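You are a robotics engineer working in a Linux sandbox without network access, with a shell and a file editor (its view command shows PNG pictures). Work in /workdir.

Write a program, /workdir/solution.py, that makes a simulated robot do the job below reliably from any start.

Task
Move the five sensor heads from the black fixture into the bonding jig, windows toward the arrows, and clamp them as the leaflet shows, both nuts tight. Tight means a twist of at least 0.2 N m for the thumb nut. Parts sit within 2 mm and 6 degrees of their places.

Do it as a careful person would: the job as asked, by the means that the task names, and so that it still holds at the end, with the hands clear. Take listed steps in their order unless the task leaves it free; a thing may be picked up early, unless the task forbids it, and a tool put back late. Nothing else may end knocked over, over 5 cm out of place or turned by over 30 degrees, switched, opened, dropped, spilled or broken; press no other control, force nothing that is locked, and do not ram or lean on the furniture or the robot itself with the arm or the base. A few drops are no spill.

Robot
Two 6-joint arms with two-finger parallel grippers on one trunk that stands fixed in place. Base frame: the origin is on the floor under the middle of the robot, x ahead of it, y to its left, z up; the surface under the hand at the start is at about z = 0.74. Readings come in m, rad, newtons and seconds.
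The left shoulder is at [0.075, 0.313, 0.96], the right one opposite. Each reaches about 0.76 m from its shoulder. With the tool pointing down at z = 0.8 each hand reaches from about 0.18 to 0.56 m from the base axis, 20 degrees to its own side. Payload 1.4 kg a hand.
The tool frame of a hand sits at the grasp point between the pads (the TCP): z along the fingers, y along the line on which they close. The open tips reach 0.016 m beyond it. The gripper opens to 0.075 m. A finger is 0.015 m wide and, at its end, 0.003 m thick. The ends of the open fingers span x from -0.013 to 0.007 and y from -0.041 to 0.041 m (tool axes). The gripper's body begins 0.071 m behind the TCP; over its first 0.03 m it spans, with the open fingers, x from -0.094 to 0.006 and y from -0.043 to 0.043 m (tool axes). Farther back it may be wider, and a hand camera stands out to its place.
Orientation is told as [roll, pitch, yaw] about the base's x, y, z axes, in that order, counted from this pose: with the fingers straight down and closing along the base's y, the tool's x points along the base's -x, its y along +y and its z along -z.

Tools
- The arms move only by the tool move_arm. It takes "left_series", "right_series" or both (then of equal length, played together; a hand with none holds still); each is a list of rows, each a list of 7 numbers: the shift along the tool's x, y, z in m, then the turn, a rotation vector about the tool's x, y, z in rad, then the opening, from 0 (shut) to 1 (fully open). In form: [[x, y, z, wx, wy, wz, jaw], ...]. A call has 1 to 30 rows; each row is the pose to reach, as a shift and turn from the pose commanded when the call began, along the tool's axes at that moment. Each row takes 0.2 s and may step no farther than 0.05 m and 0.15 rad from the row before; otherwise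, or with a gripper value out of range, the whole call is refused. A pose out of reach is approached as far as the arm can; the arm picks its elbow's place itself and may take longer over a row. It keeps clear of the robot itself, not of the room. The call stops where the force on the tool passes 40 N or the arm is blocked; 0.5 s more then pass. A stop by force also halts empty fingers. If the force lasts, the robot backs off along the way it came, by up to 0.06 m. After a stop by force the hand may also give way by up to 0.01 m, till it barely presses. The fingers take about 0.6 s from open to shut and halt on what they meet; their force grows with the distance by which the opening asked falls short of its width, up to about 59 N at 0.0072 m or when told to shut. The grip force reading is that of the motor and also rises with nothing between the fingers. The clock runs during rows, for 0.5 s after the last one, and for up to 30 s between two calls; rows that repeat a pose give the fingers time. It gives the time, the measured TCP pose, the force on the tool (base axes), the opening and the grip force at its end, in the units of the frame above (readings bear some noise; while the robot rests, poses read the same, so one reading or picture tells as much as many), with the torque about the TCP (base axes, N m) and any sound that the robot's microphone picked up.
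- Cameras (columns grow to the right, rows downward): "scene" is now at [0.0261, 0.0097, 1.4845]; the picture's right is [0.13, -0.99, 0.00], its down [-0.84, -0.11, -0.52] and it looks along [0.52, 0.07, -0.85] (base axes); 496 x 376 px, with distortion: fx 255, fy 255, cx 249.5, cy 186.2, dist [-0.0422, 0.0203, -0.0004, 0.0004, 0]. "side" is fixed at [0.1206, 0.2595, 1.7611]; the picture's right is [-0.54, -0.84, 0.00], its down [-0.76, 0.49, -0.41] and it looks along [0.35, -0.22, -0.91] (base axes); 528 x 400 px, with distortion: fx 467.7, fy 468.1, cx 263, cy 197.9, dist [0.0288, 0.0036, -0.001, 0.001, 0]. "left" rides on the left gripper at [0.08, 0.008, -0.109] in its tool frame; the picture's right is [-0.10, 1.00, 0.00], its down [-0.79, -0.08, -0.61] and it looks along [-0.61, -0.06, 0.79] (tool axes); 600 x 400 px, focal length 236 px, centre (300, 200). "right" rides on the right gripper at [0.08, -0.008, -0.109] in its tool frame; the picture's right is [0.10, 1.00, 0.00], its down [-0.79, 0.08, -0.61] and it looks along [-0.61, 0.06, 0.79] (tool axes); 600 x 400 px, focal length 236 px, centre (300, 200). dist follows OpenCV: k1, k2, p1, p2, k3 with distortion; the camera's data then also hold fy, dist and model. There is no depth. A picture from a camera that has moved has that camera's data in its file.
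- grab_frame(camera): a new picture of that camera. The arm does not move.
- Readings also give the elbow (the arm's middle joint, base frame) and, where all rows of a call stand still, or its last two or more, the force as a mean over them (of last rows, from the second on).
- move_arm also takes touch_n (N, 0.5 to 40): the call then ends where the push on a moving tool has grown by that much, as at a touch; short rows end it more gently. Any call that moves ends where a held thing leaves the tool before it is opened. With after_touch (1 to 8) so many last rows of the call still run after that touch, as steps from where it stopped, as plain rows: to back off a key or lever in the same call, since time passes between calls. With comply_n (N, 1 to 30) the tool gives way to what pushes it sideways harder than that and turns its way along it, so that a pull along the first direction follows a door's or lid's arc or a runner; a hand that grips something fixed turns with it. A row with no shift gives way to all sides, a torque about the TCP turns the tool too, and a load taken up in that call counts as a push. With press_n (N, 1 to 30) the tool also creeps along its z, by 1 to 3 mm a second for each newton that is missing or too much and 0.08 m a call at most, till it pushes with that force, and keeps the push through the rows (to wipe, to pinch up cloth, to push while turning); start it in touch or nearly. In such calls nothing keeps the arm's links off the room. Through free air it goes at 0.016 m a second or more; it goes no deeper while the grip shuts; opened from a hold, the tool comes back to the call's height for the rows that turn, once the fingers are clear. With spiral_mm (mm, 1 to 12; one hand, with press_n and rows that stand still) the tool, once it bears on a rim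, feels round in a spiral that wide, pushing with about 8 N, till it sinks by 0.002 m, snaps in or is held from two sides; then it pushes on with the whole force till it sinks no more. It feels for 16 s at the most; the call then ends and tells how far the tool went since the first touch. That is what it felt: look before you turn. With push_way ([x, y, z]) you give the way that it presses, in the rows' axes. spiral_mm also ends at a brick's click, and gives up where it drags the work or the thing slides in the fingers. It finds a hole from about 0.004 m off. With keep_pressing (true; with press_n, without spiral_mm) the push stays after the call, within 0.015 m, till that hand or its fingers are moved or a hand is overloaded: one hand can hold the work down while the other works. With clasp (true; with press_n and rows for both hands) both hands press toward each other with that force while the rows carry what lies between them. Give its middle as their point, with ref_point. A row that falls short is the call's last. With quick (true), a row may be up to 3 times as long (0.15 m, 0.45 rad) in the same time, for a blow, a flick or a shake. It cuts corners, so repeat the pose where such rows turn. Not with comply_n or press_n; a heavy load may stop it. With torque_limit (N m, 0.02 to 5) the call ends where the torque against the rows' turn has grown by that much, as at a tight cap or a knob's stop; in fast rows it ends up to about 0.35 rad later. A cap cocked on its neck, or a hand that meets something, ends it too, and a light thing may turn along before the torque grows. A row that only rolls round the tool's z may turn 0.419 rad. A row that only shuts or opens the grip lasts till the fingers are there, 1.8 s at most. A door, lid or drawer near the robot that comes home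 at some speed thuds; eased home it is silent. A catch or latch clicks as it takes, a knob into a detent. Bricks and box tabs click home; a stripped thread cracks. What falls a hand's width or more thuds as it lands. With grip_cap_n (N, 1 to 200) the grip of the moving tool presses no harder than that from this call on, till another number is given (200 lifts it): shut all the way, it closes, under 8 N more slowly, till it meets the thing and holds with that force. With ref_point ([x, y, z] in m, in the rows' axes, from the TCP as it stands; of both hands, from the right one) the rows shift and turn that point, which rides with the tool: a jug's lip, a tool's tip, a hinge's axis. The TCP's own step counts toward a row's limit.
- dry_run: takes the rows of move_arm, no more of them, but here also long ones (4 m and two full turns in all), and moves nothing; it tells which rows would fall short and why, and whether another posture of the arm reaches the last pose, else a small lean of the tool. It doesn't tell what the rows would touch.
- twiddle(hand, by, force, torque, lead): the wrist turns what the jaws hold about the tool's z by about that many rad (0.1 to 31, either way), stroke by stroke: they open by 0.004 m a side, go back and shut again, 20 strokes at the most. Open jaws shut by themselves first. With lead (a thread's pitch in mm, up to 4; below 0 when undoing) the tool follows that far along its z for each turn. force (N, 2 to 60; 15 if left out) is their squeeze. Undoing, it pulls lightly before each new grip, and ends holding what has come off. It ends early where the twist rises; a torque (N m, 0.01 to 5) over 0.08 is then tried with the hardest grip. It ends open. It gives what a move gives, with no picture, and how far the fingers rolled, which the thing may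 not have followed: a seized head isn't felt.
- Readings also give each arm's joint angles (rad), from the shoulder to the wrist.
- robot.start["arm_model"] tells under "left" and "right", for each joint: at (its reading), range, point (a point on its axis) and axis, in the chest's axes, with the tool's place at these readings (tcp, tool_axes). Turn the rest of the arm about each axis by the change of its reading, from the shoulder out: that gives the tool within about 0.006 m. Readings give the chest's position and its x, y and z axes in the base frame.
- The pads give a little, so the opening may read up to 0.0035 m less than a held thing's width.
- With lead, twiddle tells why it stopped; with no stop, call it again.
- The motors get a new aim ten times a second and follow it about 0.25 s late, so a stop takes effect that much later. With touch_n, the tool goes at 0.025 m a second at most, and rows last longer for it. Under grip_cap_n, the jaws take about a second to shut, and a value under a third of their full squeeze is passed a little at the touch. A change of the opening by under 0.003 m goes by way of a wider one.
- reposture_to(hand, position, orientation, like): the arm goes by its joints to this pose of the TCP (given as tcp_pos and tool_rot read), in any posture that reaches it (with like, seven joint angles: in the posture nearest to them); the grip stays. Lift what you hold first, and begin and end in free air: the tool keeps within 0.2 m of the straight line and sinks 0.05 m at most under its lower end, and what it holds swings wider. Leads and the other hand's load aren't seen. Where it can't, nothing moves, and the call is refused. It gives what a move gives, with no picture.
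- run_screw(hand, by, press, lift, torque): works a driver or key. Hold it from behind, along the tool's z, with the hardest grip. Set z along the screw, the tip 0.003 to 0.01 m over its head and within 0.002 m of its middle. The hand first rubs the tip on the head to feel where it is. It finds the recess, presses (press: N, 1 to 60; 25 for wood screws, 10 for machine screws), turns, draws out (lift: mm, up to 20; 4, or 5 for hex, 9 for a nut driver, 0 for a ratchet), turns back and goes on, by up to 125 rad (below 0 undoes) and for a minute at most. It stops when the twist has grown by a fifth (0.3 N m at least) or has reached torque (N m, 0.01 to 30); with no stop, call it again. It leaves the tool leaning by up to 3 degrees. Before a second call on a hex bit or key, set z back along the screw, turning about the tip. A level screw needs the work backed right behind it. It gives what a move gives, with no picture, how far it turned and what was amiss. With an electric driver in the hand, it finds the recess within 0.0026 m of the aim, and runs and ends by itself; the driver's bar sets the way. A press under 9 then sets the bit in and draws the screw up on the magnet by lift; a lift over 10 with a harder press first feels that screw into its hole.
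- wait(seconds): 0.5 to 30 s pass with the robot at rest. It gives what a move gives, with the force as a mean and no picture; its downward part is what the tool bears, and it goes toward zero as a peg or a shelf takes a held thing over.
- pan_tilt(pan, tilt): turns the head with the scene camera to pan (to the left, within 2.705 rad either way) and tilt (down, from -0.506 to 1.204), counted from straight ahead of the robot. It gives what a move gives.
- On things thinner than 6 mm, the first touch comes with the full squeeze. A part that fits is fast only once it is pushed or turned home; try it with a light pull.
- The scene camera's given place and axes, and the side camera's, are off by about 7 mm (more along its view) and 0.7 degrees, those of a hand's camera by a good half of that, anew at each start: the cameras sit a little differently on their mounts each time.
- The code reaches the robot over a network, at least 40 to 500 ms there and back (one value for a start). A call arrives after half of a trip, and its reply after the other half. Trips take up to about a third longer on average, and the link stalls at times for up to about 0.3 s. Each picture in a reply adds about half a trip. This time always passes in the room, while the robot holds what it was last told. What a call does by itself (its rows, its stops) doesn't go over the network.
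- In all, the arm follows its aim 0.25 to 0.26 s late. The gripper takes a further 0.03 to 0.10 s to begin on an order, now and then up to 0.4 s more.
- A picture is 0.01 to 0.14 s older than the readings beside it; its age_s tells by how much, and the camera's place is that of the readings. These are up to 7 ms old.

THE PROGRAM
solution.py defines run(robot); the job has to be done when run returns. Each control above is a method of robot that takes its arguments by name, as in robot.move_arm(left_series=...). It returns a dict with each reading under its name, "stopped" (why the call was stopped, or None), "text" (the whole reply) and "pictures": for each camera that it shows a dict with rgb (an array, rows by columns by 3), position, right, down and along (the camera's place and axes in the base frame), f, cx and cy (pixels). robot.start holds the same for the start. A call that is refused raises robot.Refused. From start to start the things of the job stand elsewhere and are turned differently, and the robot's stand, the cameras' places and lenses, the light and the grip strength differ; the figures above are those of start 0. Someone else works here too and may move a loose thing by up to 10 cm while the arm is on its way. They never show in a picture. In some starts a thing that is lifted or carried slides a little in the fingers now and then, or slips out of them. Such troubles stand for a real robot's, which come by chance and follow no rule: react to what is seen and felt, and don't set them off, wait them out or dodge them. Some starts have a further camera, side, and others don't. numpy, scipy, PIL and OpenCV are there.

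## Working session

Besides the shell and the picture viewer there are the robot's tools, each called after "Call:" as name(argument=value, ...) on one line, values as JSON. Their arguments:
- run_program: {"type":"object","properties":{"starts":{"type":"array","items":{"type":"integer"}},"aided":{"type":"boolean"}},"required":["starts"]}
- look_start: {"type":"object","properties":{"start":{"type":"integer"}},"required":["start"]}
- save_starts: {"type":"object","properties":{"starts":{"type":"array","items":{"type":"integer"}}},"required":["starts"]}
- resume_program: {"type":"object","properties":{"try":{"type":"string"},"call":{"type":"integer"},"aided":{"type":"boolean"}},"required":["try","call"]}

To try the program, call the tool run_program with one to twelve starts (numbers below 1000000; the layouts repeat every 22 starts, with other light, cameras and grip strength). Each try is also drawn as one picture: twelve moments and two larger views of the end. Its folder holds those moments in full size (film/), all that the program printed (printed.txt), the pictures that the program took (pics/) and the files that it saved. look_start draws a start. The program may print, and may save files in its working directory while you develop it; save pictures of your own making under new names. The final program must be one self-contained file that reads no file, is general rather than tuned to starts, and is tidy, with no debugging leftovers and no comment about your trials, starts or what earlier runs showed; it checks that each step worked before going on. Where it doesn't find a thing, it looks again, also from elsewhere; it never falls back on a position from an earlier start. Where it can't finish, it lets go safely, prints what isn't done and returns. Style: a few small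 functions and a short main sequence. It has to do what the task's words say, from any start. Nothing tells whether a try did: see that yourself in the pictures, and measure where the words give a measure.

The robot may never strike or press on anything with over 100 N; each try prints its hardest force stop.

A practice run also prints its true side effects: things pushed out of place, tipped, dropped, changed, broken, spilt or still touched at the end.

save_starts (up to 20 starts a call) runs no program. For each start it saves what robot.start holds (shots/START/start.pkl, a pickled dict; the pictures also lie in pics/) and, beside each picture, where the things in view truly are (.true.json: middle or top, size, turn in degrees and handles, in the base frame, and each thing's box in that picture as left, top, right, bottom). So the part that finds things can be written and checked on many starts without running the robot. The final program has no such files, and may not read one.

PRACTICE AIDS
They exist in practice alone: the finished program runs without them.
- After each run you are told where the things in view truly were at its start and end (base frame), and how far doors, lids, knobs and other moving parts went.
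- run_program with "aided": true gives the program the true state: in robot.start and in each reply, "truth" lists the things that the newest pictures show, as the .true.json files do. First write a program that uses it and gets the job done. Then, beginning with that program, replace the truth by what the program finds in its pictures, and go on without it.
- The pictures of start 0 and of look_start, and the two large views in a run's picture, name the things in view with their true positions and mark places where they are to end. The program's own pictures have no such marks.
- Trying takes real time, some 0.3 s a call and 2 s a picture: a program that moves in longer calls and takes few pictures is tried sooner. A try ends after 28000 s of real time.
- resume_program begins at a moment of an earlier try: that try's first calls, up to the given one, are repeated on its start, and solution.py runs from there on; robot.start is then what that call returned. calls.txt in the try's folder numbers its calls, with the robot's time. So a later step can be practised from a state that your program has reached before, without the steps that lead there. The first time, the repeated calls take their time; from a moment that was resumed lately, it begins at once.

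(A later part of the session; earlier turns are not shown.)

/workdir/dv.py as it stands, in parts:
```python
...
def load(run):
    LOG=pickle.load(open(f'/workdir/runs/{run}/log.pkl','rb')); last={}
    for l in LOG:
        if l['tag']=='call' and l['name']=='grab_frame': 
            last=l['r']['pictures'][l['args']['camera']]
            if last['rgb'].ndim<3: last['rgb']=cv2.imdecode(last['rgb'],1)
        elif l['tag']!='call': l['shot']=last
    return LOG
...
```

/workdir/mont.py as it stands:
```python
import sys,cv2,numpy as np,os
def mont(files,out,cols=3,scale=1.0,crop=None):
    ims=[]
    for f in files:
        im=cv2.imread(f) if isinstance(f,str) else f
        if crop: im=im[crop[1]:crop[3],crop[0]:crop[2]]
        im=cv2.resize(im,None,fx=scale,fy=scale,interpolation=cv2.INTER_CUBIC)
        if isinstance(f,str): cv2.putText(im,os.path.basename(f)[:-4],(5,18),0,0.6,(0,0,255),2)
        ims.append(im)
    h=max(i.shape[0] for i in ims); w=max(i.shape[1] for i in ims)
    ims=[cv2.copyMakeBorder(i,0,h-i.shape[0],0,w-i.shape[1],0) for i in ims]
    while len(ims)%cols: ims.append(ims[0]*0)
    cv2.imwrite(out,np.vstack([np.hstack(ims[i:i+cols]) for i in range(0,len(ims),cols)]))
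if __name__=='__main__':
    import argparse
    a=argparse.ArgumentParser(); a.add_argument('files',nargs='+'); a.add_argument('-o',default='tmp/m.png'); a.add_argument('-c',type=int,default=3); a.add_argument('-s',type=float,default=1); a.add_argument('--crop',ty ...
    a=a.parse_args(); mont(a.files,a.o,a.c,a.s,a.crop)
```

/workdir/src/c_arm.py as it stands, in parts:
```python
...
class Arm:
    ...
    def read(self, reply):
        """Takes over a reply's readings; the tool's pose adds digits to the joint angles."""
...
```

```bash
cd /workdir && cat src/h_handle.py
```

```text
# ---------------------------------------------------------------- looking closely

LEANING = 8.5 * DEG


def settled(T):
    """A part's pose, set upright unless it clearly leans."""
    return T if tilt(T) > LEANING else flat(*T[:3, 3], heading(T))


def level_under(T):
    """The height of what a part rests on; one that leans stands on an edge."""
    return T[2, 3] - 7 * MM * np.sin(tilt(T))


def locate(arm, picture, thing, span, turns=(0,), doubt=None):
    """Finds a part in a hand's picture, near where it lay and at that level; tells how well it fits, if it is there.
    Where it fits poorly, the part may have come to lean, or to lie flat again."""
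    kind, level = thing.kind, level_under(thing.pose)
    doubt = np.array(doubt or (span / 4 / MM, span / 4 / MM, .1 if arm.fixed else .6))
    loose = 2 if tilt(thing.pose) > LEANING else .05
    guesses = [settled(thing.pose) @ pose(turn=turn * EZ) for turn in turns]
    T, share = picture.find(kind, guesses, span, spread(doubt, np.array([loose, loose, 10])))
    if share < kind.likeness + .22 and kind.upright is not BAR:
        middle = pose(kind.size * EZ / 2)
        guesses = [flat(*T[:2, 3], 0, heading(T)) @ middle @ pose(turn=(x, y, 0)) @ inv(middle)
                   for x, y in [(0, 0), *circle(13 * DEG, n=7)]]
        guesses = [pose((level - level_under(X)) * EZ) @ X for X in guesses]
        other, better = picture.find(kind, guesses, .005, spread(doubt + (1, 1, 0), np.array([5, 5, 10])))
        note('leaning', kind=kind.name, flat=share, better=better, tilt=tilt(other) / DEG)
        if better > max(share, kind.likeness) + .15 and max(tilt(other), tilt(T)) > LEANING:
            T, share = other, better
    note('locate', kind=kind.name, T=T, before=thing.pose, share=share, cam=picture.camera)
    if share > kind.likeness:
        lift = pose((level - level_under(T)) * EZ)
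        thing.pose, thing.rough, arm.fix = settled(lift @ T), False, lift @ arm.fix
    return share * (share > kind.likeness)


def reversed_in(picture, kind, T):
    """Whether top and underside of a part at T look swapped. A head's top is mottled, and a pad's hollow underside."""
    facing = np.sign((apply(inv(T), picture.camera[:3, 3]) - kind.size * EZ / 2) @ kind.top)
    mottled = picture.mottling(kind, T, facing * kind.top) > .11
    return kind.upright in (HEAD, PAD) and mottled != ((facing > 0) == (kind.upright is HEAD))


def recognise(picture, thing, share):
    """Where a part does not look upright, tells whether it has fallen onto another face. Among the grey
    corners of the jig and the fixture, a fallen head cannot be told."""
    best, level = max(.55, share * (not reversed_in(picture, thing.kind, thing.pose))), level_under(thing.pose)
    if best > .65 or thing.kind is NUT or thing.kind is HEAD and level > -MM:
        return
    guesses = [flat(*thing.pose[:2, 3], level, heading(thing.pose) + turn) for turn in thing.kind.headings]
    for kind in FALLEN[thing.kind]:
        T, share = picture.find(kind, guesses, .016, spread(np.array([4, 4, .6]), np.array([.05, .05, 10])))
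        swap = reversed_in(picture, kind, T)
        note('lie', share=share, T=T, swap=swap, best=best, top=kind.top)
        if share > best and not (swap and kind.top[2]):
            best, thing.kind, thing.rough = share, kind, False
            thing.pose = flat(*T[:2, 3], level, heading(T) + swap * np.pi)


def inspect(bench, thing):
    """Takes a close look at a part and its neighbours."""
    arm, place = bench.nearest(thing), thing.pose[:3, 3].copy()
    arm.other.park()
    arm.travel(viewpoint(arm, place, 0, .1, .19, .2), jaw=OPEN)
    near = [thing, *(other for other in bench.loose if other is not thing and norm(other.pose[:3, 3] - place) < .045)]
    picture = bench.look(arm, *near)
    shares = [locate(arm, picture, other, .016, other.kind.headings) for other in near]
    recognise(picture, thing, shares[0])
    if thing.rough:
        raise Trouble(f"the {thing.kind.name} is not where it was")
    shift = pose((place - thing.pose[:3, 3]) * (not arm.fixed))
    for other in near:
        other.pose = other.pose if other.rough else shift @ other.pose


def examine(bench, arm, thing):
    """Finds a part on the jig from two sides, which tells its height and its tilt too; tells whether it is there."""
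    kind, mark, pictures, A, b = thing.kind, thing.kind.size * EZ * .9, [], [], []
    arm.other.park()
    for turn, lean in (-.6, .1), (.6, .4), (0, .3), (-.8, .5):
        arm.travel(viewpoint(arm, thing.pose[:3, 3], turn, lean, .15, .2), jaw=OPEN)
        picture = bench.look(arm, thing)
        if arm.fixed and (locate(arm, picture, thing, .004) or locate(arm, picture, thing, .014, kind.headings)):
            pictures.append(picture)
            ray = apply(thing.pose, mark) - picture.camera[:3, 3]
            A.append(np.cross(ray / norm(ray), np.eye(3)))
            b.append(A[-1] @ picture.camera[:3, 3])
        if len(pictures) == 2:
            T = pose(np.linalg.lstsq(np.vstack(A), np.concatenate(b))[0] - apply(thing.pose, mark)) @ thing.pose
            T, matched = picture.fit(kind.edges, T, spread(2, 5), (3, 2, 1.5, 1.5), pose(mark), others=pictures[:1])
            note('joint', T=T, share=matched.mean())
            if matched.mean() > kind.likeness:
                thing.pose = T
                return True
            del pictures[0], A[0], b[0]
    return False


def in_hand(arm, picture):
    """Where the held part is, and the line of sight to it. A picture hardly tells its distance, so that is kept."""
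    kind, T, eye = arm.held.kind, arm.tool @ arm.hold, picture.camera[:3, 3]
    sight = apply(T, kind.size * EZ / 2) - eye
    ray = sight / norm(sight)
    if kind is BAR:
        seen, share = picture.find(kind, [T], .008, spread(np.array([3, 1, 2]), np.array([.5, 3, 1])))
    else:
        side = np.cross(arm.tool[:3, 1], ray) / norm(np.cross(arm.tool[:3, 1], ray))
        about = inv(T) @ pose(eye + sight, Rotation.from_matrix(np.c_[side, np.cross(ray, side), ray]).as_rotvec())
        seen, share = picture.find(kind, [T], .008, spread(np.array([2, 1, .02]), np.array([.5, 1.2, .5])), about)
    note('inhand', kind=kind.name, T=seen, before=T, share=share, cam=picture.camera, moved=tw(inv(T) @ seen))
    if share < .5:
        raise Trouble(f"the {kind.name} is not to be seen between the fingers")
    return seen, ray


# ---------------------------------------------------------------- picking and placing

RISE = 10 * MM


def line_up(arm, aim, tolerance, rise):
    """Nudges a hand, about rise above the pose that aim tells after each look, until its shoulder alone
    can lower it to there."""
    for leeway in 1, 1.2, 1.5, 1.8, 2.1, 2.5, 3, 4, 6:
        goal, about = aim()
        if arm.tool[2, 3] - goal[2, 3] < rise - 6 * MM:
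            arm.lift(goal[2, 3] + rise - arm.tool[2, 3])
        step, off = arm.correction(goal, tolerance, about)
        note('line', off=off, step=step, height=arm.tool[2, 3] - goal[2, 3])
        if off < leeway:
            return goal
        arm.nudge(step)
    raise Trouble(f"the {arm.side} hand does not come to its aim")


def above(arm, T, height):
    """The pose from which the shoulder alone lowers the tool by height to T."""
    return arm.fix @ arm.model(arm.swing(arm.joints(T), T[2, 3] + height))[0]


def come_beside(bench, arm, thing, grip):
    """Brings the open fingers down on both sides of a part."""
    def sight():
        found = locate(arm, bench.look(arm, thing), thing, .012, doubt=(1.5, 1.5, .2) if arm.fixed else None)
        if kind is NUT:
            thing.pose = thing.pose @ pose(turn=heading(inv(thing.pose) @ arm.tool @ inv(grip.take)) * EZ)
        return found

    def aim():
        if not sight():
            raise Trouble(f"the {kind.name} is not where it was")
        return thing.pose @ grip.take, pose(PINCH)

    def height():
        if not sight() and grip.lean < 45 * DEG:
            raise Trouble(f"the {kind.name} is not between the fingers")
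        note('depth', high=(arm.tool - thing.pose @ grip.take)[2, 3], miss=tw(inv(arm.tool) @ thing.pose @ grip.take))
        return (arm.tool - thing.pose @ grip.take)[2, 3]

    kind, rise = thing.kind, thing.kind.size[2] - grip.height + 8 * MM
    lowest = -1.4 * MM if kind is HEAD or kind is not NUT and thing in bench.on_jig else -5 * MM
    arm.grip = grip
    arm.other.park()
    arm.travel(above(arm, thing.pose @ grip.take, rise), jaw=grip.opening(arm, thing.pose @ grip.take))
    for _ in range(5):
        arm.sink_to(line_up(arm, aim, spread(np.array([1.2, 1, 1.2]), np.array([3, 4, 2.5])), rise)[2, 3])
        high = height()
        for k in range(3):
            if high < lowest:
                arm.sink(high, arm.command if k else None)
                high = height()
        if lowest < high < 1.9 * MM:
            return
        arm.lift(rise - high)
    raise Trouble(f"the fingers do not come down beside the {kind.name}")


def pick(bench, thing, move):
    """Takes a part up and learns how it sits in the hand. A rolled hand follows its lower finger down as it shuts."""
    arm, grip, kind, thing.pose = move.arm, move.grip, thing.kind, move.source
    arm.mishaps += 1
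    bench.missed.append(thing.pose)
    come_beside(bench, arm, thing, grip)
    if grip.rolled:
        arm.set_gap(grip.width + 4 * MM)
        arm.bear(MM)
    arm.set_gap(grip.width - kind.squeeze)
    note('shut', gap=arm.gap, force=arm.robot.last[arm.side + '_finger_force'])
    if not -2.5 * MM < arm.gap - grip.width < 1 * MM:
        raise Trouble(f"the fingers did not shut on the {kind.name}")
    miss = twist(inv(arm.tool @ pose(PINCH)) @ thing.pose @ grip.take @ pose(PINCH))
    arm.held, bench.on_jig = thing, [other for other in bench.on_jig if other is not thing]
    arm.hold = pose(PINCH) @ pose(miss[:3] * (1, 0, 1), miss[4] * EY) @ pose(-PINCH) @ inv(grip.keep)
    arm.mishaps = arm.other.mishaps = 0
    bench.missed.pop()
    note('held', miss=miss / spread(1, 1), fixed=arm.fixed)
    arm.lift(.014)


def release(arm):
    """Lets the held part go; on a pad the squeeze is eased off first, so that it does not spring from its seat.
    From a fallen part the fingers draw back along their length, so that it can tip."""
    kind, arm.held = arm.held.kind, None
    easing = np.arange(arm.jaw, arm.gap + 3 * MM, 3.2 * MM)[1:] if kind is PAD else []
    for gap in *easing, arm.grip.opening(arm, arm.tool):
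        arm.set_gap(gap)
    if kind is not kind.upright:
        arm.slide(arm.tool @ pose(-.02 * EZ), 5 * MM)
    arm.lift(.016)


def hover(arm, T, height=None):
    """Carries the held part to a little above T."""
    arm.travel(above(arm, T @ inv(arm.hold), RISE + 3 * MM), height or arm.grip.carry)


def put_down(arm, T):
    """Sets the held part down on the table."""
    arm.hold = inv(arm.grip.keep)
    hover(arm, T)
    arm.bear((arm.tool - T @ inv(arm.hold))[2, 3])
    arm.held.pose, arm.held.rough = arm.tool @ arm.hold, True
    release(arm)


def lower(bench, arm, T, tolerance, beyond):
    """Lines the held part up with T and lowers it to there, and lightly on; tells where it has come to rest."""
    def aim():
        seen = in_hand(arm, bench.look(arm))[0]
        return T @ inv(seen) @ arm.tool, inv(arm.tool) @ seen

    if norm((arm.tool @ arm.hold - T)[:2, 3]) > .02:
        hover(arm, T, .05)
    goal = line_up(arm, aim, tolerance, RISE)
    arm.bear(arm.tool[2, 3] - goal[2, 3] + beyond)
    return in_hand(arm, bench.look(arm))


def gauging_spot(bench, arm, entry):
    """Where the held part can be rested on the jig beside its seat. A pad goes on the plate, lest it tip its head."""
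    spots = [pose((x, 0, -entry[2, 3])) @ entry for x in (-.036, .036) if arm.held.kind is PAD]
    spot = easiest(arm, arm.grip, spots, arm.grip.keep, bench.solids(arm.held), np.inf)[1]
    return pose(4.5 * MM * EY) @ entry if spot is None else spot


def gauge(bench, arm, spot):
    """Rests the held part on a spot whose known height tells the part's distance from the camera."""
    for _ in range(3):
        T, ray = lower(bench, arm, spot, spread(np.array([1.5, 1.5 if spot[2, 3] < MM else 1, 1]), 3), 0)
        high = (T[2, 3] + apply(T, arm.held.kind.corners)[:, 2].min()) / 2 - spot[2, 3]
        note('gauge', high=high, miss=tw(inv(spot) @ T))
        if high > 5 * MM:
            break
        arm.hold = inv(arm.tool) @ pose(-ray * high / ray[2]) @ T
        arm.lift(RISE)
        if abs(high) < 2 * MM:
            return
    raise Trouble(f"the {arm.held.kind.name} does not come to rest on the jig")


def insert(bench, arm, seat):
    """Sets the held part into its seat, trying a little to each side where it lands on the rim."""
    kind, odd = arm.held.kind, 0
    entry, turn = pose(kind.entry * EZ) @ seat, {BAR: (2, 1, .25), NUT: (1.5, 1.5, 20)}.get(kind, (3, 3, 1))
    offsets = [(0, 0), (-.7, 0), (.7, 0), (0, .7), (0, -.7), (-1.3, 0), (1.3, 0)]
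    spot = entry if kind is BAR else gauging_spot(bench, arm, entry)
    hover(arm, spot)
    for k in range(12):
        if k % 6 == 0 and kind is not BAR:
            gauge(bench, arm, spot)
        aim = pose(np.r_[offsets[0], 0] * MM) @ entry
        T = lower(bench, arm, aim, spread(np.array([.4, .4, 1]), np.array(turn)), min(kind.entry, 3 * MM))[0]
        if kind is BAR and apply(T, kind.corners[::2])[:, 2].max() < entry[2, 3] - 3 * MM:
            arm.slide(pose(-3 * MM * EZ) @ seat @ inv(T) @ arm.tool, 3 * MM)
            T = in_hand(arm, bench.look(arm))[0]
        high = T[2, 3] - seat[2, 3]
        note('contact', high=high, miss=tw(inv(seat) @ T), aim=offsets[0])
        if -3 * MM < high < min(kind.entry * .5, 3 * MM) and norm(T[:2, 3] - seat[:2, 3]) < 2.5 * MM:
            arm.held.pose = flat(*seat[:3, 3], heading(seat))
            bench.on_jig.append(arm.held)
            return release(arm)
        if norm(T[:2, 3] - aim[:2, 3]) < .6 * MM:
            offsets.append(offsets.pop(0))
        arm.lift(kind.entry + RISE - high)
        odd += kind is PAD and not -3 * MM < high < kind.entry + 1.3 * MM
        if odd > 1:
            break
    raise Trouble(f"the {kind.name} does not go into its seat")


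def let_go(bench, arm):
    """Frees a hand after a step has failed. What it still holds goes to a free spot; what it has lost over
    the jig is taken to lie below."""
    thing = arm.held
    if thing and abs(arm.gap - arm.grip.width) < 3 * MM:
        spots = [T for spot in itertools.islice(free_spots(bench, thing), 24) for T in thing.kind.alike(spot)]
        spot = easiest(arm, arm.grip, spots, arm.grip.keep, bench.solids(thing), np.inf)[1]
        if spot is None:
            raise Trouble(f"there is no room for the {thing.kind.name}")
        put_down(arm, spot)
    elif thing:
        T, arm.held = arm.tool @ arm.hold, None
        level = bench.scenery.level(*T[:2, 3], [other.body() for other in bench.on_jig])
        thing.pose = flat(*T[:2, 3], min(level, T[2, 3]), heading(T))
        if outside(solid(JIG_BLOCKS[0]), T[:3, 3] * (1, 1, 0)) < MM:
            bench.on_jig.append(thing)
    if arm.grip and arm.tool[2, 3] < .07 and (arm.astray or arm.jaw < arm.grip.width):
        arm.set_gap(arm.grip.opening(arm, arm.tool))
    if arm.astray:
        arm.park()


# ---------------------------------------------------------------- turning the nuts

BAR_TOP = 31.5 * MM
SLIPPING, TIGHT, JAMMED = .38, .52, .8


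def stroke(arm, nut):
    """A grip for turning a nut, and the headings of the longest clockwise stroke that the arm has room for."""
    x, y = nut.pose[:2, 3] - arm.root[:2, 3]
    for half, lean in itertools.product(np.arange(1.5, .2, -.25), (20, 25, 30, 35)):
        grip, yaws = Grip(NUT, 0, lean * DEG, 0, 2 * MM, 0), np.arctan2(y, x) + np.arange(half, -half - .01, -.125)
        if all((arm.room(flat(*nut.pose[:3, 3], yaw) @ grip.keep) > (.15, .15, .2, .15, .15, .15)).all() for yaw in yaws):
            return grip, yaws
    raise Trouble("the thumb nut is out of reach")


def follow_nut(bench, arm, nut, stud):
    """Finds how far down its stud a nut has come."""
    picture = bench.look(arm, nut)
    if not locate(arm, picture, nut, .006):
        raise Trouble("the thumb nut is not to be seen on its stud")
    ray = apply(nut.pose, .012 * EZ) - picture.camera[:3, 3]
    nut.pose = flat(*stud, nut.pose[2, 3] + ray[2] * (stud - nut.pose[:2, 3]) @ ray[:2] / (ray[:2] @ ray[:2]))


def turn_nut(arm, path, down):
    """Grips a nut and takes the tool along a path, in short parts once the nut is down on the bar.
    Tells whether the twist rose enough, or rose until the fingers slipped."""
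    arm.set_gap(0)
    peak, rows = 0, 2 if down else 12
    for k in range(1, len(path), rows):
        arm.follow([arm.joints(T) for T in path[k:k + rows]])
        note('twist', torque=arm.torque, gap=arm.gap, lag=(arm.command - arm.q) * 1000)
        if arm.torque > (TIGHT if down else JAMMED) or down and peak > max(arm.torque, SLIPPING):
            return True
        peak = max(peak, arm.torque)
    return False


def turn_down(bench, nut, tight):
    """Turns a nut down its stud, stroke by stroke, until it nearly meets the bar or until it is tight on it."""
    arm, stud = bench.nearest(nut), np.array([0, np.sign(nut.pose[1, 3]) * STUDS[1] * MM])
    if not examine(bench, arm, nut):
        raise Trouble("the thumb nut is not to be seen on its stud")
    grip, yaws = stroke(arm, nut)
    nut.pose, lead = flat(*stud, nut.pose[2, 3], yaws[0]), np.zeros(3)
    come_beside(bench, arm, nut, grip)
    follow_nut(bench, arm, nut, stud)
    for _ in range(int(70 / np.ptp(yaws))):
        path = [flat(*nut.pose[:3, 3] - 1.5 * MM * EZ, yaw) @ grip.keep for yaw in yaws]
        done = not tight and nut.pose[2, 3] < BAR_TOP + .9 * MM or turn_nut(arm, path, nut.pose[2, 3] < BAR_TOP + 1.7 * MM)
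        arm.set_gap(grip.width + 11 * MM)
        if done:
            break
        arm.follow([arm.joints(pose(lead + 1.5 * MM * EZ) @ T) for T in path[-2::-1]])
        follow_nut(bench, arm, nut, stud)
        miss = (flat(*nut.pose[:3, 3], yaws[0]) @ grip.keep - arm.tool)[:3, 3]
        lead = np.clip(lead + .7 * miss, -6 * MM, 6 * MM)
        note('stroke', z=nut.pose[2, 3] * 1000, miss=miss * 1000, fixed=arm.fixed)
    arm.lift(.018)
    if not (done and examine(bench, arm, nut) and nut.pose[2, 3] < BAR_TOP + 1.6 * MM):
        raise Trouble("the thumb nut does not come down on the bar")
    note('tight', T=nut.pose, done=done, tight=tight)
```

```bash
cd /workdir && cat src/i_main.py harness.py tmp/probe_right.py tmp/probe_fall.py tmp/far.py
```

```text
# ---------------------------------------------------------------- the job

SEATS = [*((HEAD, flat(0, y * MM, 3.85 * MM)) for y in POCKETS), *((PAD, flat(0, y * MM, 9.8 * MM)) for y in POCKETS),
         (BAR, flat(0, 0, 20.8 * MM, np.pi / 2)), *((NUT, flat(0, y * MM, 38 * MM)) for y in STUDS)]
BAR_SEAT, NUT_SEATS = 10, (11, 12)


def fetch(bench, thing):
    """Moves a part from behind the jig to its front, if it is the bar or if the loaded jig would be in the way."""
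    inspect(bench, thing)
    spots, solids = list(itertools.islice(free_spots(bench, thing), 8)), bench.solids(thing)
    loaded = solid((block(26, 240, 0, 46) if thing.kind is NUT else block(26, 170, 0, 21)) * MM)
    now, later = (Move(bench.arms, thing.kind, thing.pose, spots, solids + more) for more in ([], [loaded]))
    note('early', what=thing.kind.name, at=thing.pose, now=now.cost, later=later.cost)
    if now.arm and (thing.kind.upright is BAR or later.cost > min(now.cost + .5, 4)):
        note('plan', move=now, thing=thing)
        pick(bench, thing, now)
        put_down(now.arm, now.target)


def take_stock(bench):
    """Looks over the jig and the table, and fetches what is hard to reach, the bar first."""
    review(bench)
    bench.survey()
    behind = [thing for thing in bench.loose if thing.kind is not HEAD and thing.pose[0, 3] > .055]
    if not all([attempt(bench, fetch, thing) for thing in sorted(behind, key=lambda thing: thing.kind is not BAR)]):
        raise Trouble("not all parts are within easy reach")


def choose(bench, kind, seat):
    """The handiest part of a kind that can be taken, and its next move; one that is astray on the jig comes first,
    one that the hand has missed twice comes last."""
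    bench.survey()
    strays = [thing for thing in bench.on_jig if thing.kind is kind and thing.seat is None]
    alike = [thing for thing in bench.loose if thing.kind is kind or {thing.kind, kind} == {PAD, NUT}]
    alike.sort(key=lambda thing: (thing.kind is not kind, sum(norm((T - thing.pose)[:2, 3]) < .015 for T in bench.missed) // 2,
                                  norm(thing.pose[:2, 3] - seat[:2, 3] + (.1, 0))))
    trouble = Trouble(f"no {kind.name} is to be seen")
    for thing in strays + alike:
        try:
            if thing not in strays:
                thing.kind = kind
                inspect(bench, thing)
            return thing, plan(bench, thing, seat)
        except Trouble as why:
            note('skip', why=str(why))
            trouble = why
    raise trouble


def sits(thing, seat):
    """Whether a part sits right in a seat. The bar's tilt is told only along its length."""
    kind, T = thing.kind, thing.pose
    miss, turn = (T - seat)[:3, 3], wrapped(heading(T) - heading(seat), 2 * np.pi / len(kind.turns))
    misses = norm(miss[:2]) / MM, miss[2] / MM, abs(turn) / DEG, (abs(T[2, 0]) if kind is BAR else tilt(T)) / DEG
    if misses[0] < 15: note('seated', what=kind.name, miss=miss * 1000, turn=turn / DEG, tilt=misses[3])
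    return np.less(misses, {BAR: (4, 1.5, 2, 2), NUT: (4, 3, 180, 8)}.get(kind, (1.7, .9, 4.5, 4))).all()


def check(bench, thing):
    """Looks which seat a part on the jig sits right in, if any. A stray that is not to be seen is forgotten."""
    astray, thing.seat = thing.seat is None, None
    if examine(bench, bench.nearest(thing), thing):
        thing.seat = next((k for k, (kind, seat) in enumerate(SEATS) if kind is thing.kind and sits(thing, seat)), None)
        thing.pose = settled(thing.pose)
    elif astray:
        bench.on_jig.remove(thing)
    note('trouble' if thing.seat is None else 'fine', why=f'STRAY {thing.kind.name} {tw(thing.pose).round(1)} {thing in bench.on_jig}')


def review(bench):
    """Checks the strays, and the heads and pads that nothing lies on."""
    for thing in list(bench.on_jig):
        over = apply(thing.pose, (thing.kind.size[2] + 3 * MM) * EZ)
        bare = all(outside(solid(other.body()), over) > 2 * MM for other in bench.on_jig)
        if thing.seat is None or thing.seat < BAR_SEAT and bare:
            check(bench, thing)


def load(bench, k):
    """Brings a part to its seat, by way of a free spot if need be, and sees that it sits there."""
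    kind, seat = SEATS[k]
    thing, move = choose(bench, kind, seat)
    note('plan', move=move, thing=thing)
    pick(bench, thing, move)
    if move.target[2, 3] < 0:
        return put_down(move.arm, move.target)
    head = (bench.seated[k - 5].pose - seat)[:2, 3] if kind is PAD else np.zeros(2)
    insert(bench, move.arm, flat(*.7 * head, 0) @ move.target)
    thing.seat = k
    check(bench, thing)
    if thing.seat != k:
        raise Trouble(f"the {kind.name} does not sit right")


def attempt(bench, step, *args):
    """Frees the hands and takes a step; tells whether it worked."""
    try:
        for arm in bench.arms:
            let_go(bench, arm)
        step(bench, *args)
        note('mark', bench=bench)
        return True
    except (Trouble, bench.robot.Refused) as trouble:
        note('trouble', why=str(trouble)[:90])
        return False


def persist(bench, step, *args):
    return any(attempt(bench, step, *args) for _ in range(5))


def fill(bench, count):
    """Loads parts until the first count seats are taken; after a mishap it takes stock anew."""
    failures = np.zeros(count)
    while empty := [k for k in range(count) if k not in bench.seated]:
        failures[empty[0]] += 1
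        if failures.max() > 9:
            raise Trouble(f"no {SEATS[empty[0]][0].name} comes to its seat")
        if not attempt(bench, load, empty[0]):
            attempt(bench, take_stock)


def clamp(bench):
    """Runs one nut down to the bar, so that the bar stays level; then tightens the other, and the first."""
    first, second = (bench.seated[k] for k in NUT_SEATS)
    for nut, tight in (first, False), (second, True), (first, True):
        if not persist(bench, turn_down, nut, tight):
            raise Trouble("a thumb nut is not tight")


def run(robot):
    bench = None
    try:
        bench = Bench(robot)
        persist(bench, take_stock)
        fill(bench, BAR_SEAT)
        persist(bench, review)
        fill(bench, len(SEATS))
        clamp(bench)
        print("Done: five sensor heads are clamped in the jig, and both nuts are tight.")
    except (Trouble, robot.Refused) as trouble:
        missing = [kind.name for k, (kind, _) in enumerate(SEATS) if not bench or k not in bench.seated]
        counts = "".join(f"{missing.count(name)} x {name} not in place; " for name in dict.fromkeys(missing))
        print(f"Not done ({trouble}): {counts}the nuts are not both tight.")
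    if bench:
        persist(bench, Bench.park)
# ======== development harness
import pickle, time as _time, traceback
np.set_printoptions(precision=2, suppress=True, linewidth=200)
LOG=[]
RESUME=globals().get('RESUME')
def note(tag,**k):
    if tag=='mark': return mark(k['bench'])
    if tag=='trouble': print('T',Spy.n,k['why'][:70])
    if tag=='plan':
        m,t=k['move'],k['thing']; g=m.grip
        k=dict(what=t.kind.name,at=t.pose,arm=m.arm.side,grip='y%.0f l%.0f r%.0f a%.0f'%(g.yaw/DEG,g.lean/DEG,g.roll/DEG,g.along*1000),to=m.target,cost=m.cost)
    LOG.append(dict(tag=tag,n=Spy.n,**k))
def tw(T): return twist(T)/spread(1,1)
class _P(pickle.Pickler):
    def persistent_id(s,o):
        if isinstance(o,Kind): return 'kind:'+o.name
        if isinstance(o,Spy): return 'robot:'
        if isinstance(o,type) and globals().get(o.__name__) is o and o.__name__ not in ('Rotation','ConvexHull'): return 'class:'+o.__name__
def mark(*state):
    with open(f'state_{Spy.n}.pkl','wb') as f: _P(f).dump(state)
def restore(robot):
    class U(pickle.Unpickler):
        def persistent_load(s,p):
            a,b=p.split(':')
            return robot if a=='robot' else globals()[b] if a=='class' else {k.name:k for k in (HEAD,PAD,BAR,NUT)}[b]
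    Spy.n=RESUME[1]
    return U(open(f'/workdir/runs/{RESUME[0]}/state_{RESUME[1]}.pkl','rb')).load()
if RESUME:
    def _init(s,robot): s.__dict__.update(restore(robot)[0].__dict__)
    Bench.__init__=_init
    pass
class Spy:
    n=0
    def __init__(s,r): s.r=r; s.start=r.start; s.Refused=r.Refused; s.last=r.start; s.truth=r.start.get('truth'); LOG.append(dict(tag='start',n=0,r=r.start))
    def __getattr__(s,name):
        def f(**k):
            r=getattr(s.r,name)(**k); Spy.n+=1
            if 'time' in r: s.last=r
            if r.get('truth'): s.truth=r['truth']
            keep={a:b for a,b in r.items()}
            if r.get('pictures'): keep['pictures']={c:{**p,'rgb':cv2.imencode('.png',p['rgb'])[1]} for c,p in r['pictures'].items()}
            LOG.append(dict(tag='call',n=Spy.n,name=name,args=k,r=keep))
            return r
        return f
_run=run
def run(robot):
    try: _run(Spy(robot))
    except Exception: print(traceback.format_exc()[-700:])
    finally: pickle.dump(LOG,open('log.pkl','wb'))
def odd(bench): return [(t['name'][-4:], np.round(t['centre'], 3).tolist(), t['tilt']) for t in bench.robot.truth if t.get('tilt')]
def right_one(bench, thing):
    inspect(bench, thing)
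    if thing.kind is not thing.kind.upright:
        m = plan(bench, thing, None); note('plan', move=m, thing=thing)
        print(Spy.n, thing.kind.name, thing.kind.top, 'cost %.1f' % m.cost, 'tip %.0f' % (tilt(m.target) / DEG), 'lean %.0f' % (m.grip.lean / DEG))
        FOUND.append(1); pick(bench, thing, m); put_down(m.arm, m.target)
FOUND = []
def right_all(bench, kinds):
    for _ in range(5):
        bench.survey(); print(Spy.n, 'odd', odd(bench)); FOUND.clear()
        for thing in [t for t in bench.loose if t.kind in kinds and t.pose[2, 3] < .01 and t.pose[0, 3] < .2 and abs(t.pose[1, 3]) < .2]:
            attempt(bench, right_one, thing)
        if not FOUND: break
def run(robot):
    pics = {s: robot.grab_frame(camera=s)['pictures'][s] for s in ('left', 'right')}
    robot.start = {**robot.wait(seconds=.5), 'pictures': pics}
    bench = Bench(robot)
    persist(bench, take_stock)
    right_all(bench, (PAD, BAR))
# lays parts on their sides, ends and tops, and takes pictures of them
def tip_of(kind, axis, extra=22):
    edge = np.cross(EZ, axis) * kind.size / 2
    return pose(edge, -axis * (np.arctan2(norm(edge), kind.size[2] / 2) + extra * DEG)) @ pose(-edge)
def lay(bench, thing, axis):
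    kind = thing.kind
    spots = list(itertools.islice(free_spots(bench, thing), 24))
    keep = list(grips(kind)); grips(kind)[:] = [g for g in keep if (abs(np.sin(g.yaw)) > .5) == bool(axis[0]) and not g.rolled and g.along == 0]
    m = Move(bench.arms, kind, thing.pose, [s @ tip_of(kind, a) for s in spots for a in (axis, -axis)], bench.solids(thing))
    grips(kind)[:] = keep
    if not m.arm: raise Trouble('no lay')
    note('plan', move=m, thing=thing); pick(bench, thing, m); put_down(m.arm, m.target)
    return m.target[:2, 3]
def near(bench, xy):
    bench.survey()
    t = min(bench.loose, key=lambda t: norm(t.pose[:2, 3] - xy))
    print('survey', t.kind.name, (t.pose[:2, 3] * 1000).round(), 'aim', (xy * 1000).round(), [(t['name'][-4:], np.round(t['centre'], 3).tolist(), t['tilt']) for t in bench.robot.truth if t.get('tilt')])
    return t
def views(bench, xy, name):
    for arm in bench.arms:
        arm.other.park()
        for turn, lean, d in (0, .1, .19), (.6, .4, .15), (-.6, .4, .15):
            arm.travel(viewpoint(arm, np.r_[xy, TABLE], turn, lean, d, .2), jaw=OPEN)
            p = bench.look(arm, *bench.loose); note('view', name=name, xy=xy, cam=p.camera)
def to_front(bench, kind):
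    bench.survey()
    t = min((t for t in bench.loose if t.kind is kind and t.pose[0, 3] < .06 and (kind is not HEAD or t.pose[2, 3] > 0) and not any(norm(t.pose[:2, 3] - d) < .025 for d in DONE)), key=lambda t: norm(t.pose[:2, 3] - (-.15, 0)))
    inspect(bench, t)
    if kind is HEAD or norm(t.pose[:2, 3] - (-.15, 0)) > .15:
        m = Move(bench.arms, kind, t.pose, list(itertools.islice(free_spots(bench, t), 8)), bench.solids(t))
        note('plan', move=m, thing=t); pick(bench, t, m); put_down(m.arm, m.target)
        t = near(bench, m.target[:2, 3]); t.kind = kind; inspect(bench, t)
    return t
DONE = []
def one(bench, kind, axis, twice):
    xy = lay(bench, to_front(bench, kind), axis)
    t = near(bench, xy)
    if twice:
        views(bench, xy, kind.name + ' side')
        arm = bench.nearest(t); arm.other.park(); arm.travel(viewpoint(arm, np.r_[xy, TABLE], 0, .3, .15, .2), jaw=OPEN)
        p = bench.look(arm, *bench.loose); t.kind = FALLEN[kind][0]; t.pose = flat(*(t.pose[:2, 3] if norm(t.pose[:2, 3] - xy) < .03 else xy), TABLE)
        print('side found', locate(arm, p, t, .016, np.arange(0, 180, 15) * DEG))
        xy = lay(bench, t, EX); t = near(bench, xy)
    DONE.append(xy); views(bench, xy, kind.name + (' twice' if twice else ' side' if axis[0] else ' end'))
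def run(robot):
    bench = Bench(robot)
    for args in (PAD, EX, True), (HEAD, EX, True), (PAD, EX, True), (HEAD, EX, True):
        attempt(bench, one, *args)
    bench.survey(); note('mark', bench=bench)
exec(open('dv.py').read())
def state(run,n):
    class U(pickle.Unpickler):
        def persistent_load(s,p):
            a,b=p.split(':')
            return None if a=='robot' else globals()[b] if a=='class' else {k.name:k for k in (HEAD,PAD,BAR,NUT)}[b]
    return U(open(f'/workdir/runs/{run}/state_{n}.pkl','rb')).load()[0]
if __name__=='__main__' and sys.argv[0].endswith('far.py'):
    b=state('030_start30',573); th=Thing(PAD,flat(.163,-.064,TABLE,np.pi),False); b.loose=[t for t in b.loose if t.pose[0,3]<.1]
    solids=b.solids(th); arm=b.arms[1]; print(arm.root[:3,3])
    res=[]
    for yaw,lean,roll,along,hi in itertools.product((0,90),range(30,80,5),range(-40,41,8),(0,-5,-9),(0,3)):
        g=Grip(PAD,yaw*DEG,lean*DEG,roll*DEG,along*MM,hi*MM)
        for T in PAD.alike(th.pose):
            r=arm.room(T@g.take)
            if r.min()>.0: res.append((round(r.min(),3),yaw,lean,roll,along,hi,r.argmin(),round(clearance(arm,g,T,g.take,solids)*1000,1)))
    res.sort(reverse=True)
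    for r in [r for r in res if r[-1]>0][:15]: print(*r)
    print(len(res),res[:5])
```

```bash
cd /workdir && cat dv.py lg.py | head -80; ls runs | tail -20; python3 - <<'E'
import pickle
L=pickle.load(open('/workdir/runs/041_start78/log.pkl','rb')) if False else None
E
```

```text
import sys,pickle,time,glob,os; sys.path.insert(0,'/workdir')
from mont import mont
for f in sorted(glob.glob('/workdir/src/*.py')): exec(compile(open(f).read(),f,'exec'))
np.set_printoptions(precision=2,suppress=True,linewidth=200)
def camT(pic):
    R=np.array([pic['right'],pic['down'],pic['along']]).T
    u,_,v=np.linalg.svd(R); T=np.eye(4); T[:3,:3]=u@v; T[:3,3]=pic['position']; return T
def tw(T): return twist(T)/spread(1,1)
def overlay(pic,items,s=3,box=None,margin=MM,gamma=1):
    im=cv2.resize((255*(pic.rgb[...,::-1]/255)**gamma).astype(np.uint8),None,fx=s,fy=s,interpolation=cv2.INTER_CUBIC)
    allp=[]
    for (E,T),col in zip(items,itertools.cycle([(0,0,255),(0,255,0),(255,0,255),(0,255,255)])):
        X=pic.showing(E,T,margin)[:,:3] if E.shape[1]>3 else E
        if len(X)==0: continue
        px=pic.project(apply(T,X))[0]; allp.append(px)
        for p in (px+.5)*s-.5:
            if np.abs(p).max()<9000: cv2.circle(im,(int(p[0]*16),int(p[1]*16)),14,col,-1,cv2.LINE_AA,4)
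    if box:
        c=(allp[-1].min(0)+allp[-1].max(0))/2*s if allp else np.array([300,200])*s
        im=cv2.getRectSubPix(im,(box[0]*s,box[1]*s),(float(round(c[0]))+.5,float(round(c[1]))+.5))
    return im
def label(im,t): cv2.putText(im,t,(5,18),0,.55,(0,0,255),2); return im

def load(run):
    LOG=pickle.load(open(f'/workdir/runs/{run}/log.pkl','rb')); last={}
    for l in LOG:
        if l['tag']=='call' and l['name']=='grab_frame': 
            last=l['r']['pictures'][l['args']['camera']]
            if last['rgb'].ndim<3: last['rgb']=cv2.imdecode(last['rgb'],1)
        elif l['tag']!='call': l['shot']=last
    return LOG
def crop(rgb,c,w,h,s,gamma=1):
    im=cv2.getRectSubPix(np.ascontiguousarray(rgb[...,::-1]).astype(np.uint8),(w,h),(float(round(c[0]))-.5,float(round(c[1]))-.5))
    return (255*(cv2.resize(im,None,fx=s,fy=s,interpolation=cv2.INTER_CUBIC)/255.)**gamma).astype(np.uint8)

def note(*a,**k): pass
import sys
exec(open('dv.py').read())
L=load(sys.argv[1]); a,b=int(sys.argv[2]),int(sys.argv[3]); tags=sys.argv[4].split(',') if len(sys.argv)>4 else None
def f(v,k=''):
    if isinstance(v,np.ndarray):
        if v.shape==(4,4): return str(tw(v).round(1)) if k not in('tool',) else str((v[:3,3]*1000).round(1))
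        return str((v*(1000 if k in('step',) else 1)).round(1))
    if isinstance(v,(float,np.floating)): return '%.2f'%(v*(1000 if k in('high','height','gap') else 1))
    return str(v)
for l in L:
    if a<=l['n']<=b and l['tag'] not in('call','start','survey') and (tags is None or l['tag'] in tags):
        print(l['n'],l['tag'],' '.join(f'{k}={f(v,k)}' for k,v in l.items() if k not in('n','tag','shot','cam','before','kind','side')))
037_start86
037_start87
038_start100
038_start104
038_start106
038_start107
038_start88
038_start89
038_start90
038_start91
038_start92
038_start96
038_start97
038_start99
039_start99
040_start5
040_start6
040_start9
041_start78
042_start96
```

```bash
cd /workdir && python3 - <<'E'
exec(open('dv.py').read())
L=load('041_start78')
for l in L:
    if l['tag']=='call' and 60<=l['n']<=70:
        print(l['n'],l['name'],list(l['args'].keys()),l['r'].get('stopped'), l['r'].get('time'), np.round(l['r'].get('left_tcp_pos',[0]),3), np.round(l['r'].get('right_tcp_pos',[0]),3))
        if l['name']=='reposture_to': print(l['args']); print(l['r']['text'][:500])
E
```

```text
60 move_arm ['right_series'] None 235.9 [0.19 0.52 0.96] [ 0.59 -0.07  0.78]
61 move_arm ['right_series'] None 239.2 [0.19 0.52 0.96] [ 0.42 -0.03  0.84]
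62 move_arm ['right_series'] None 242.4 [0.19 0.52 0.96] [ 0.34 -0.03  0.77]
63 move_arm ['right_series'] None 245.0 [0.19 0.52 0.96] [ 0.34 -0.04  0.76]
64 move_arm ['right_series'] None 247.8 [0.19 0.52 0.96] [ 0.34 -0.04  0.76]
65 move_arm ['right_series'] stopped in row 2 (right hand): the held thing left the tool; the commanded pose is now the measured one 248.6 [0.19 0.52 0.96] [ 0.34 -0.04  0.76]
66 reposture_to ['hand', 'position', 'orientation', 'like'] stopped (right hand): the held thing left the tool; the commanded pose is now the measured one 249.7 [0.19 0.53 0.96] [ 0.34 -0.04  0.76]
{'hand': 'left', 'position': [0.19, 0.55, 0.96], 'orientation': [0.0, 0.0, 1.0], 'like': [-1.0789599263149638, 0.20611210963018622, 0.0, 1.6765236657306215, 1.2589568782289853, 1.5707963267948966, -0.07895992631496387]}
time: 249.7
left_tcp_pos: [0.1904, 0.532, 0.9605]
left_tool_rot: [0.038, 0.058, 1.003]
left_force: [-0.4, 1.1, -0.8]
left_wrist_torque: [0.01, -0.02, -0.06]
left_finger_gap: 0.075
left_finger_force: 0.0
left_joint angles: [-1.03, 0.199, 0.0, 1.696, 1.304, 1.611, -0.026]
left_elbow: [0.0969, 0.3618, 1.2191]
right_tcp_pos: [0.3383, -0.0353, 0.7607]
right_tool_rot: [0.04, -0.608, 0.757]
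right_force: [0.0, -0.3, 0.4]
right_wrist_torque: [0.01, -0.05, -0.03]
right_finger_gap: 0.0178
right_finger_forc
67 move_arm ['right_series'] None 252.1 [0.19 0.53 0.96] [ 0.34 -0.04  0.76]
68 move_arm ['right_series'] None 256.3 [0.19 0.53 0.96] [ 0.38 -0.38  0.9 ]
69 move_arm ['right_series'] None 260.3 [0.19 0.53 0.96] [ 0.19 -0.55  0.96]
70 reposture_to ['hand', 'position', 'orientation', 'like'] None 261.2 [0.19 0.53 0.96] [ 0.19 -0.55  0.96]
{'hand': 'right', 'position': [0.19, -0.55, 0.96], 'orientation': [0.0, 0.0, -1.0], 'like': [-1.0789599263149638, 0.20611210963018622, 0.0, 1.6765236657306215, 1.2589568782289853, 1.5707963267948966, -0.07895992631496387]}
time: 261.2
left_tcp_pos: [0.1895, 0.531, 0.9607]
left_tool_rot: [0.044, 0.063, 1.007]
left_force: [-0.1, 1.2, -0.2]
left_wrist_torque: [0.02, -0.06, -0.06]
left_finger_gap: 0.075
left_finger_force: 0.1
left_joint angles: [-1.028, 0.199, 0.0, 1.696, 1.307, 1.616, -0.021]
left_elbow: [0.0969, 0.3618, 1.2191]
right_tcp_pos: [0.1894, -0.5515, 0.9597]
right_tool_rot: [0.005, 0.007, -1.014]
right_force: [1.0, -4.0, 1.8]
right_wrist_torque: [0.04, 0.02, -0.04]
right_finger_gap: 0.0277
right_finger_for
```

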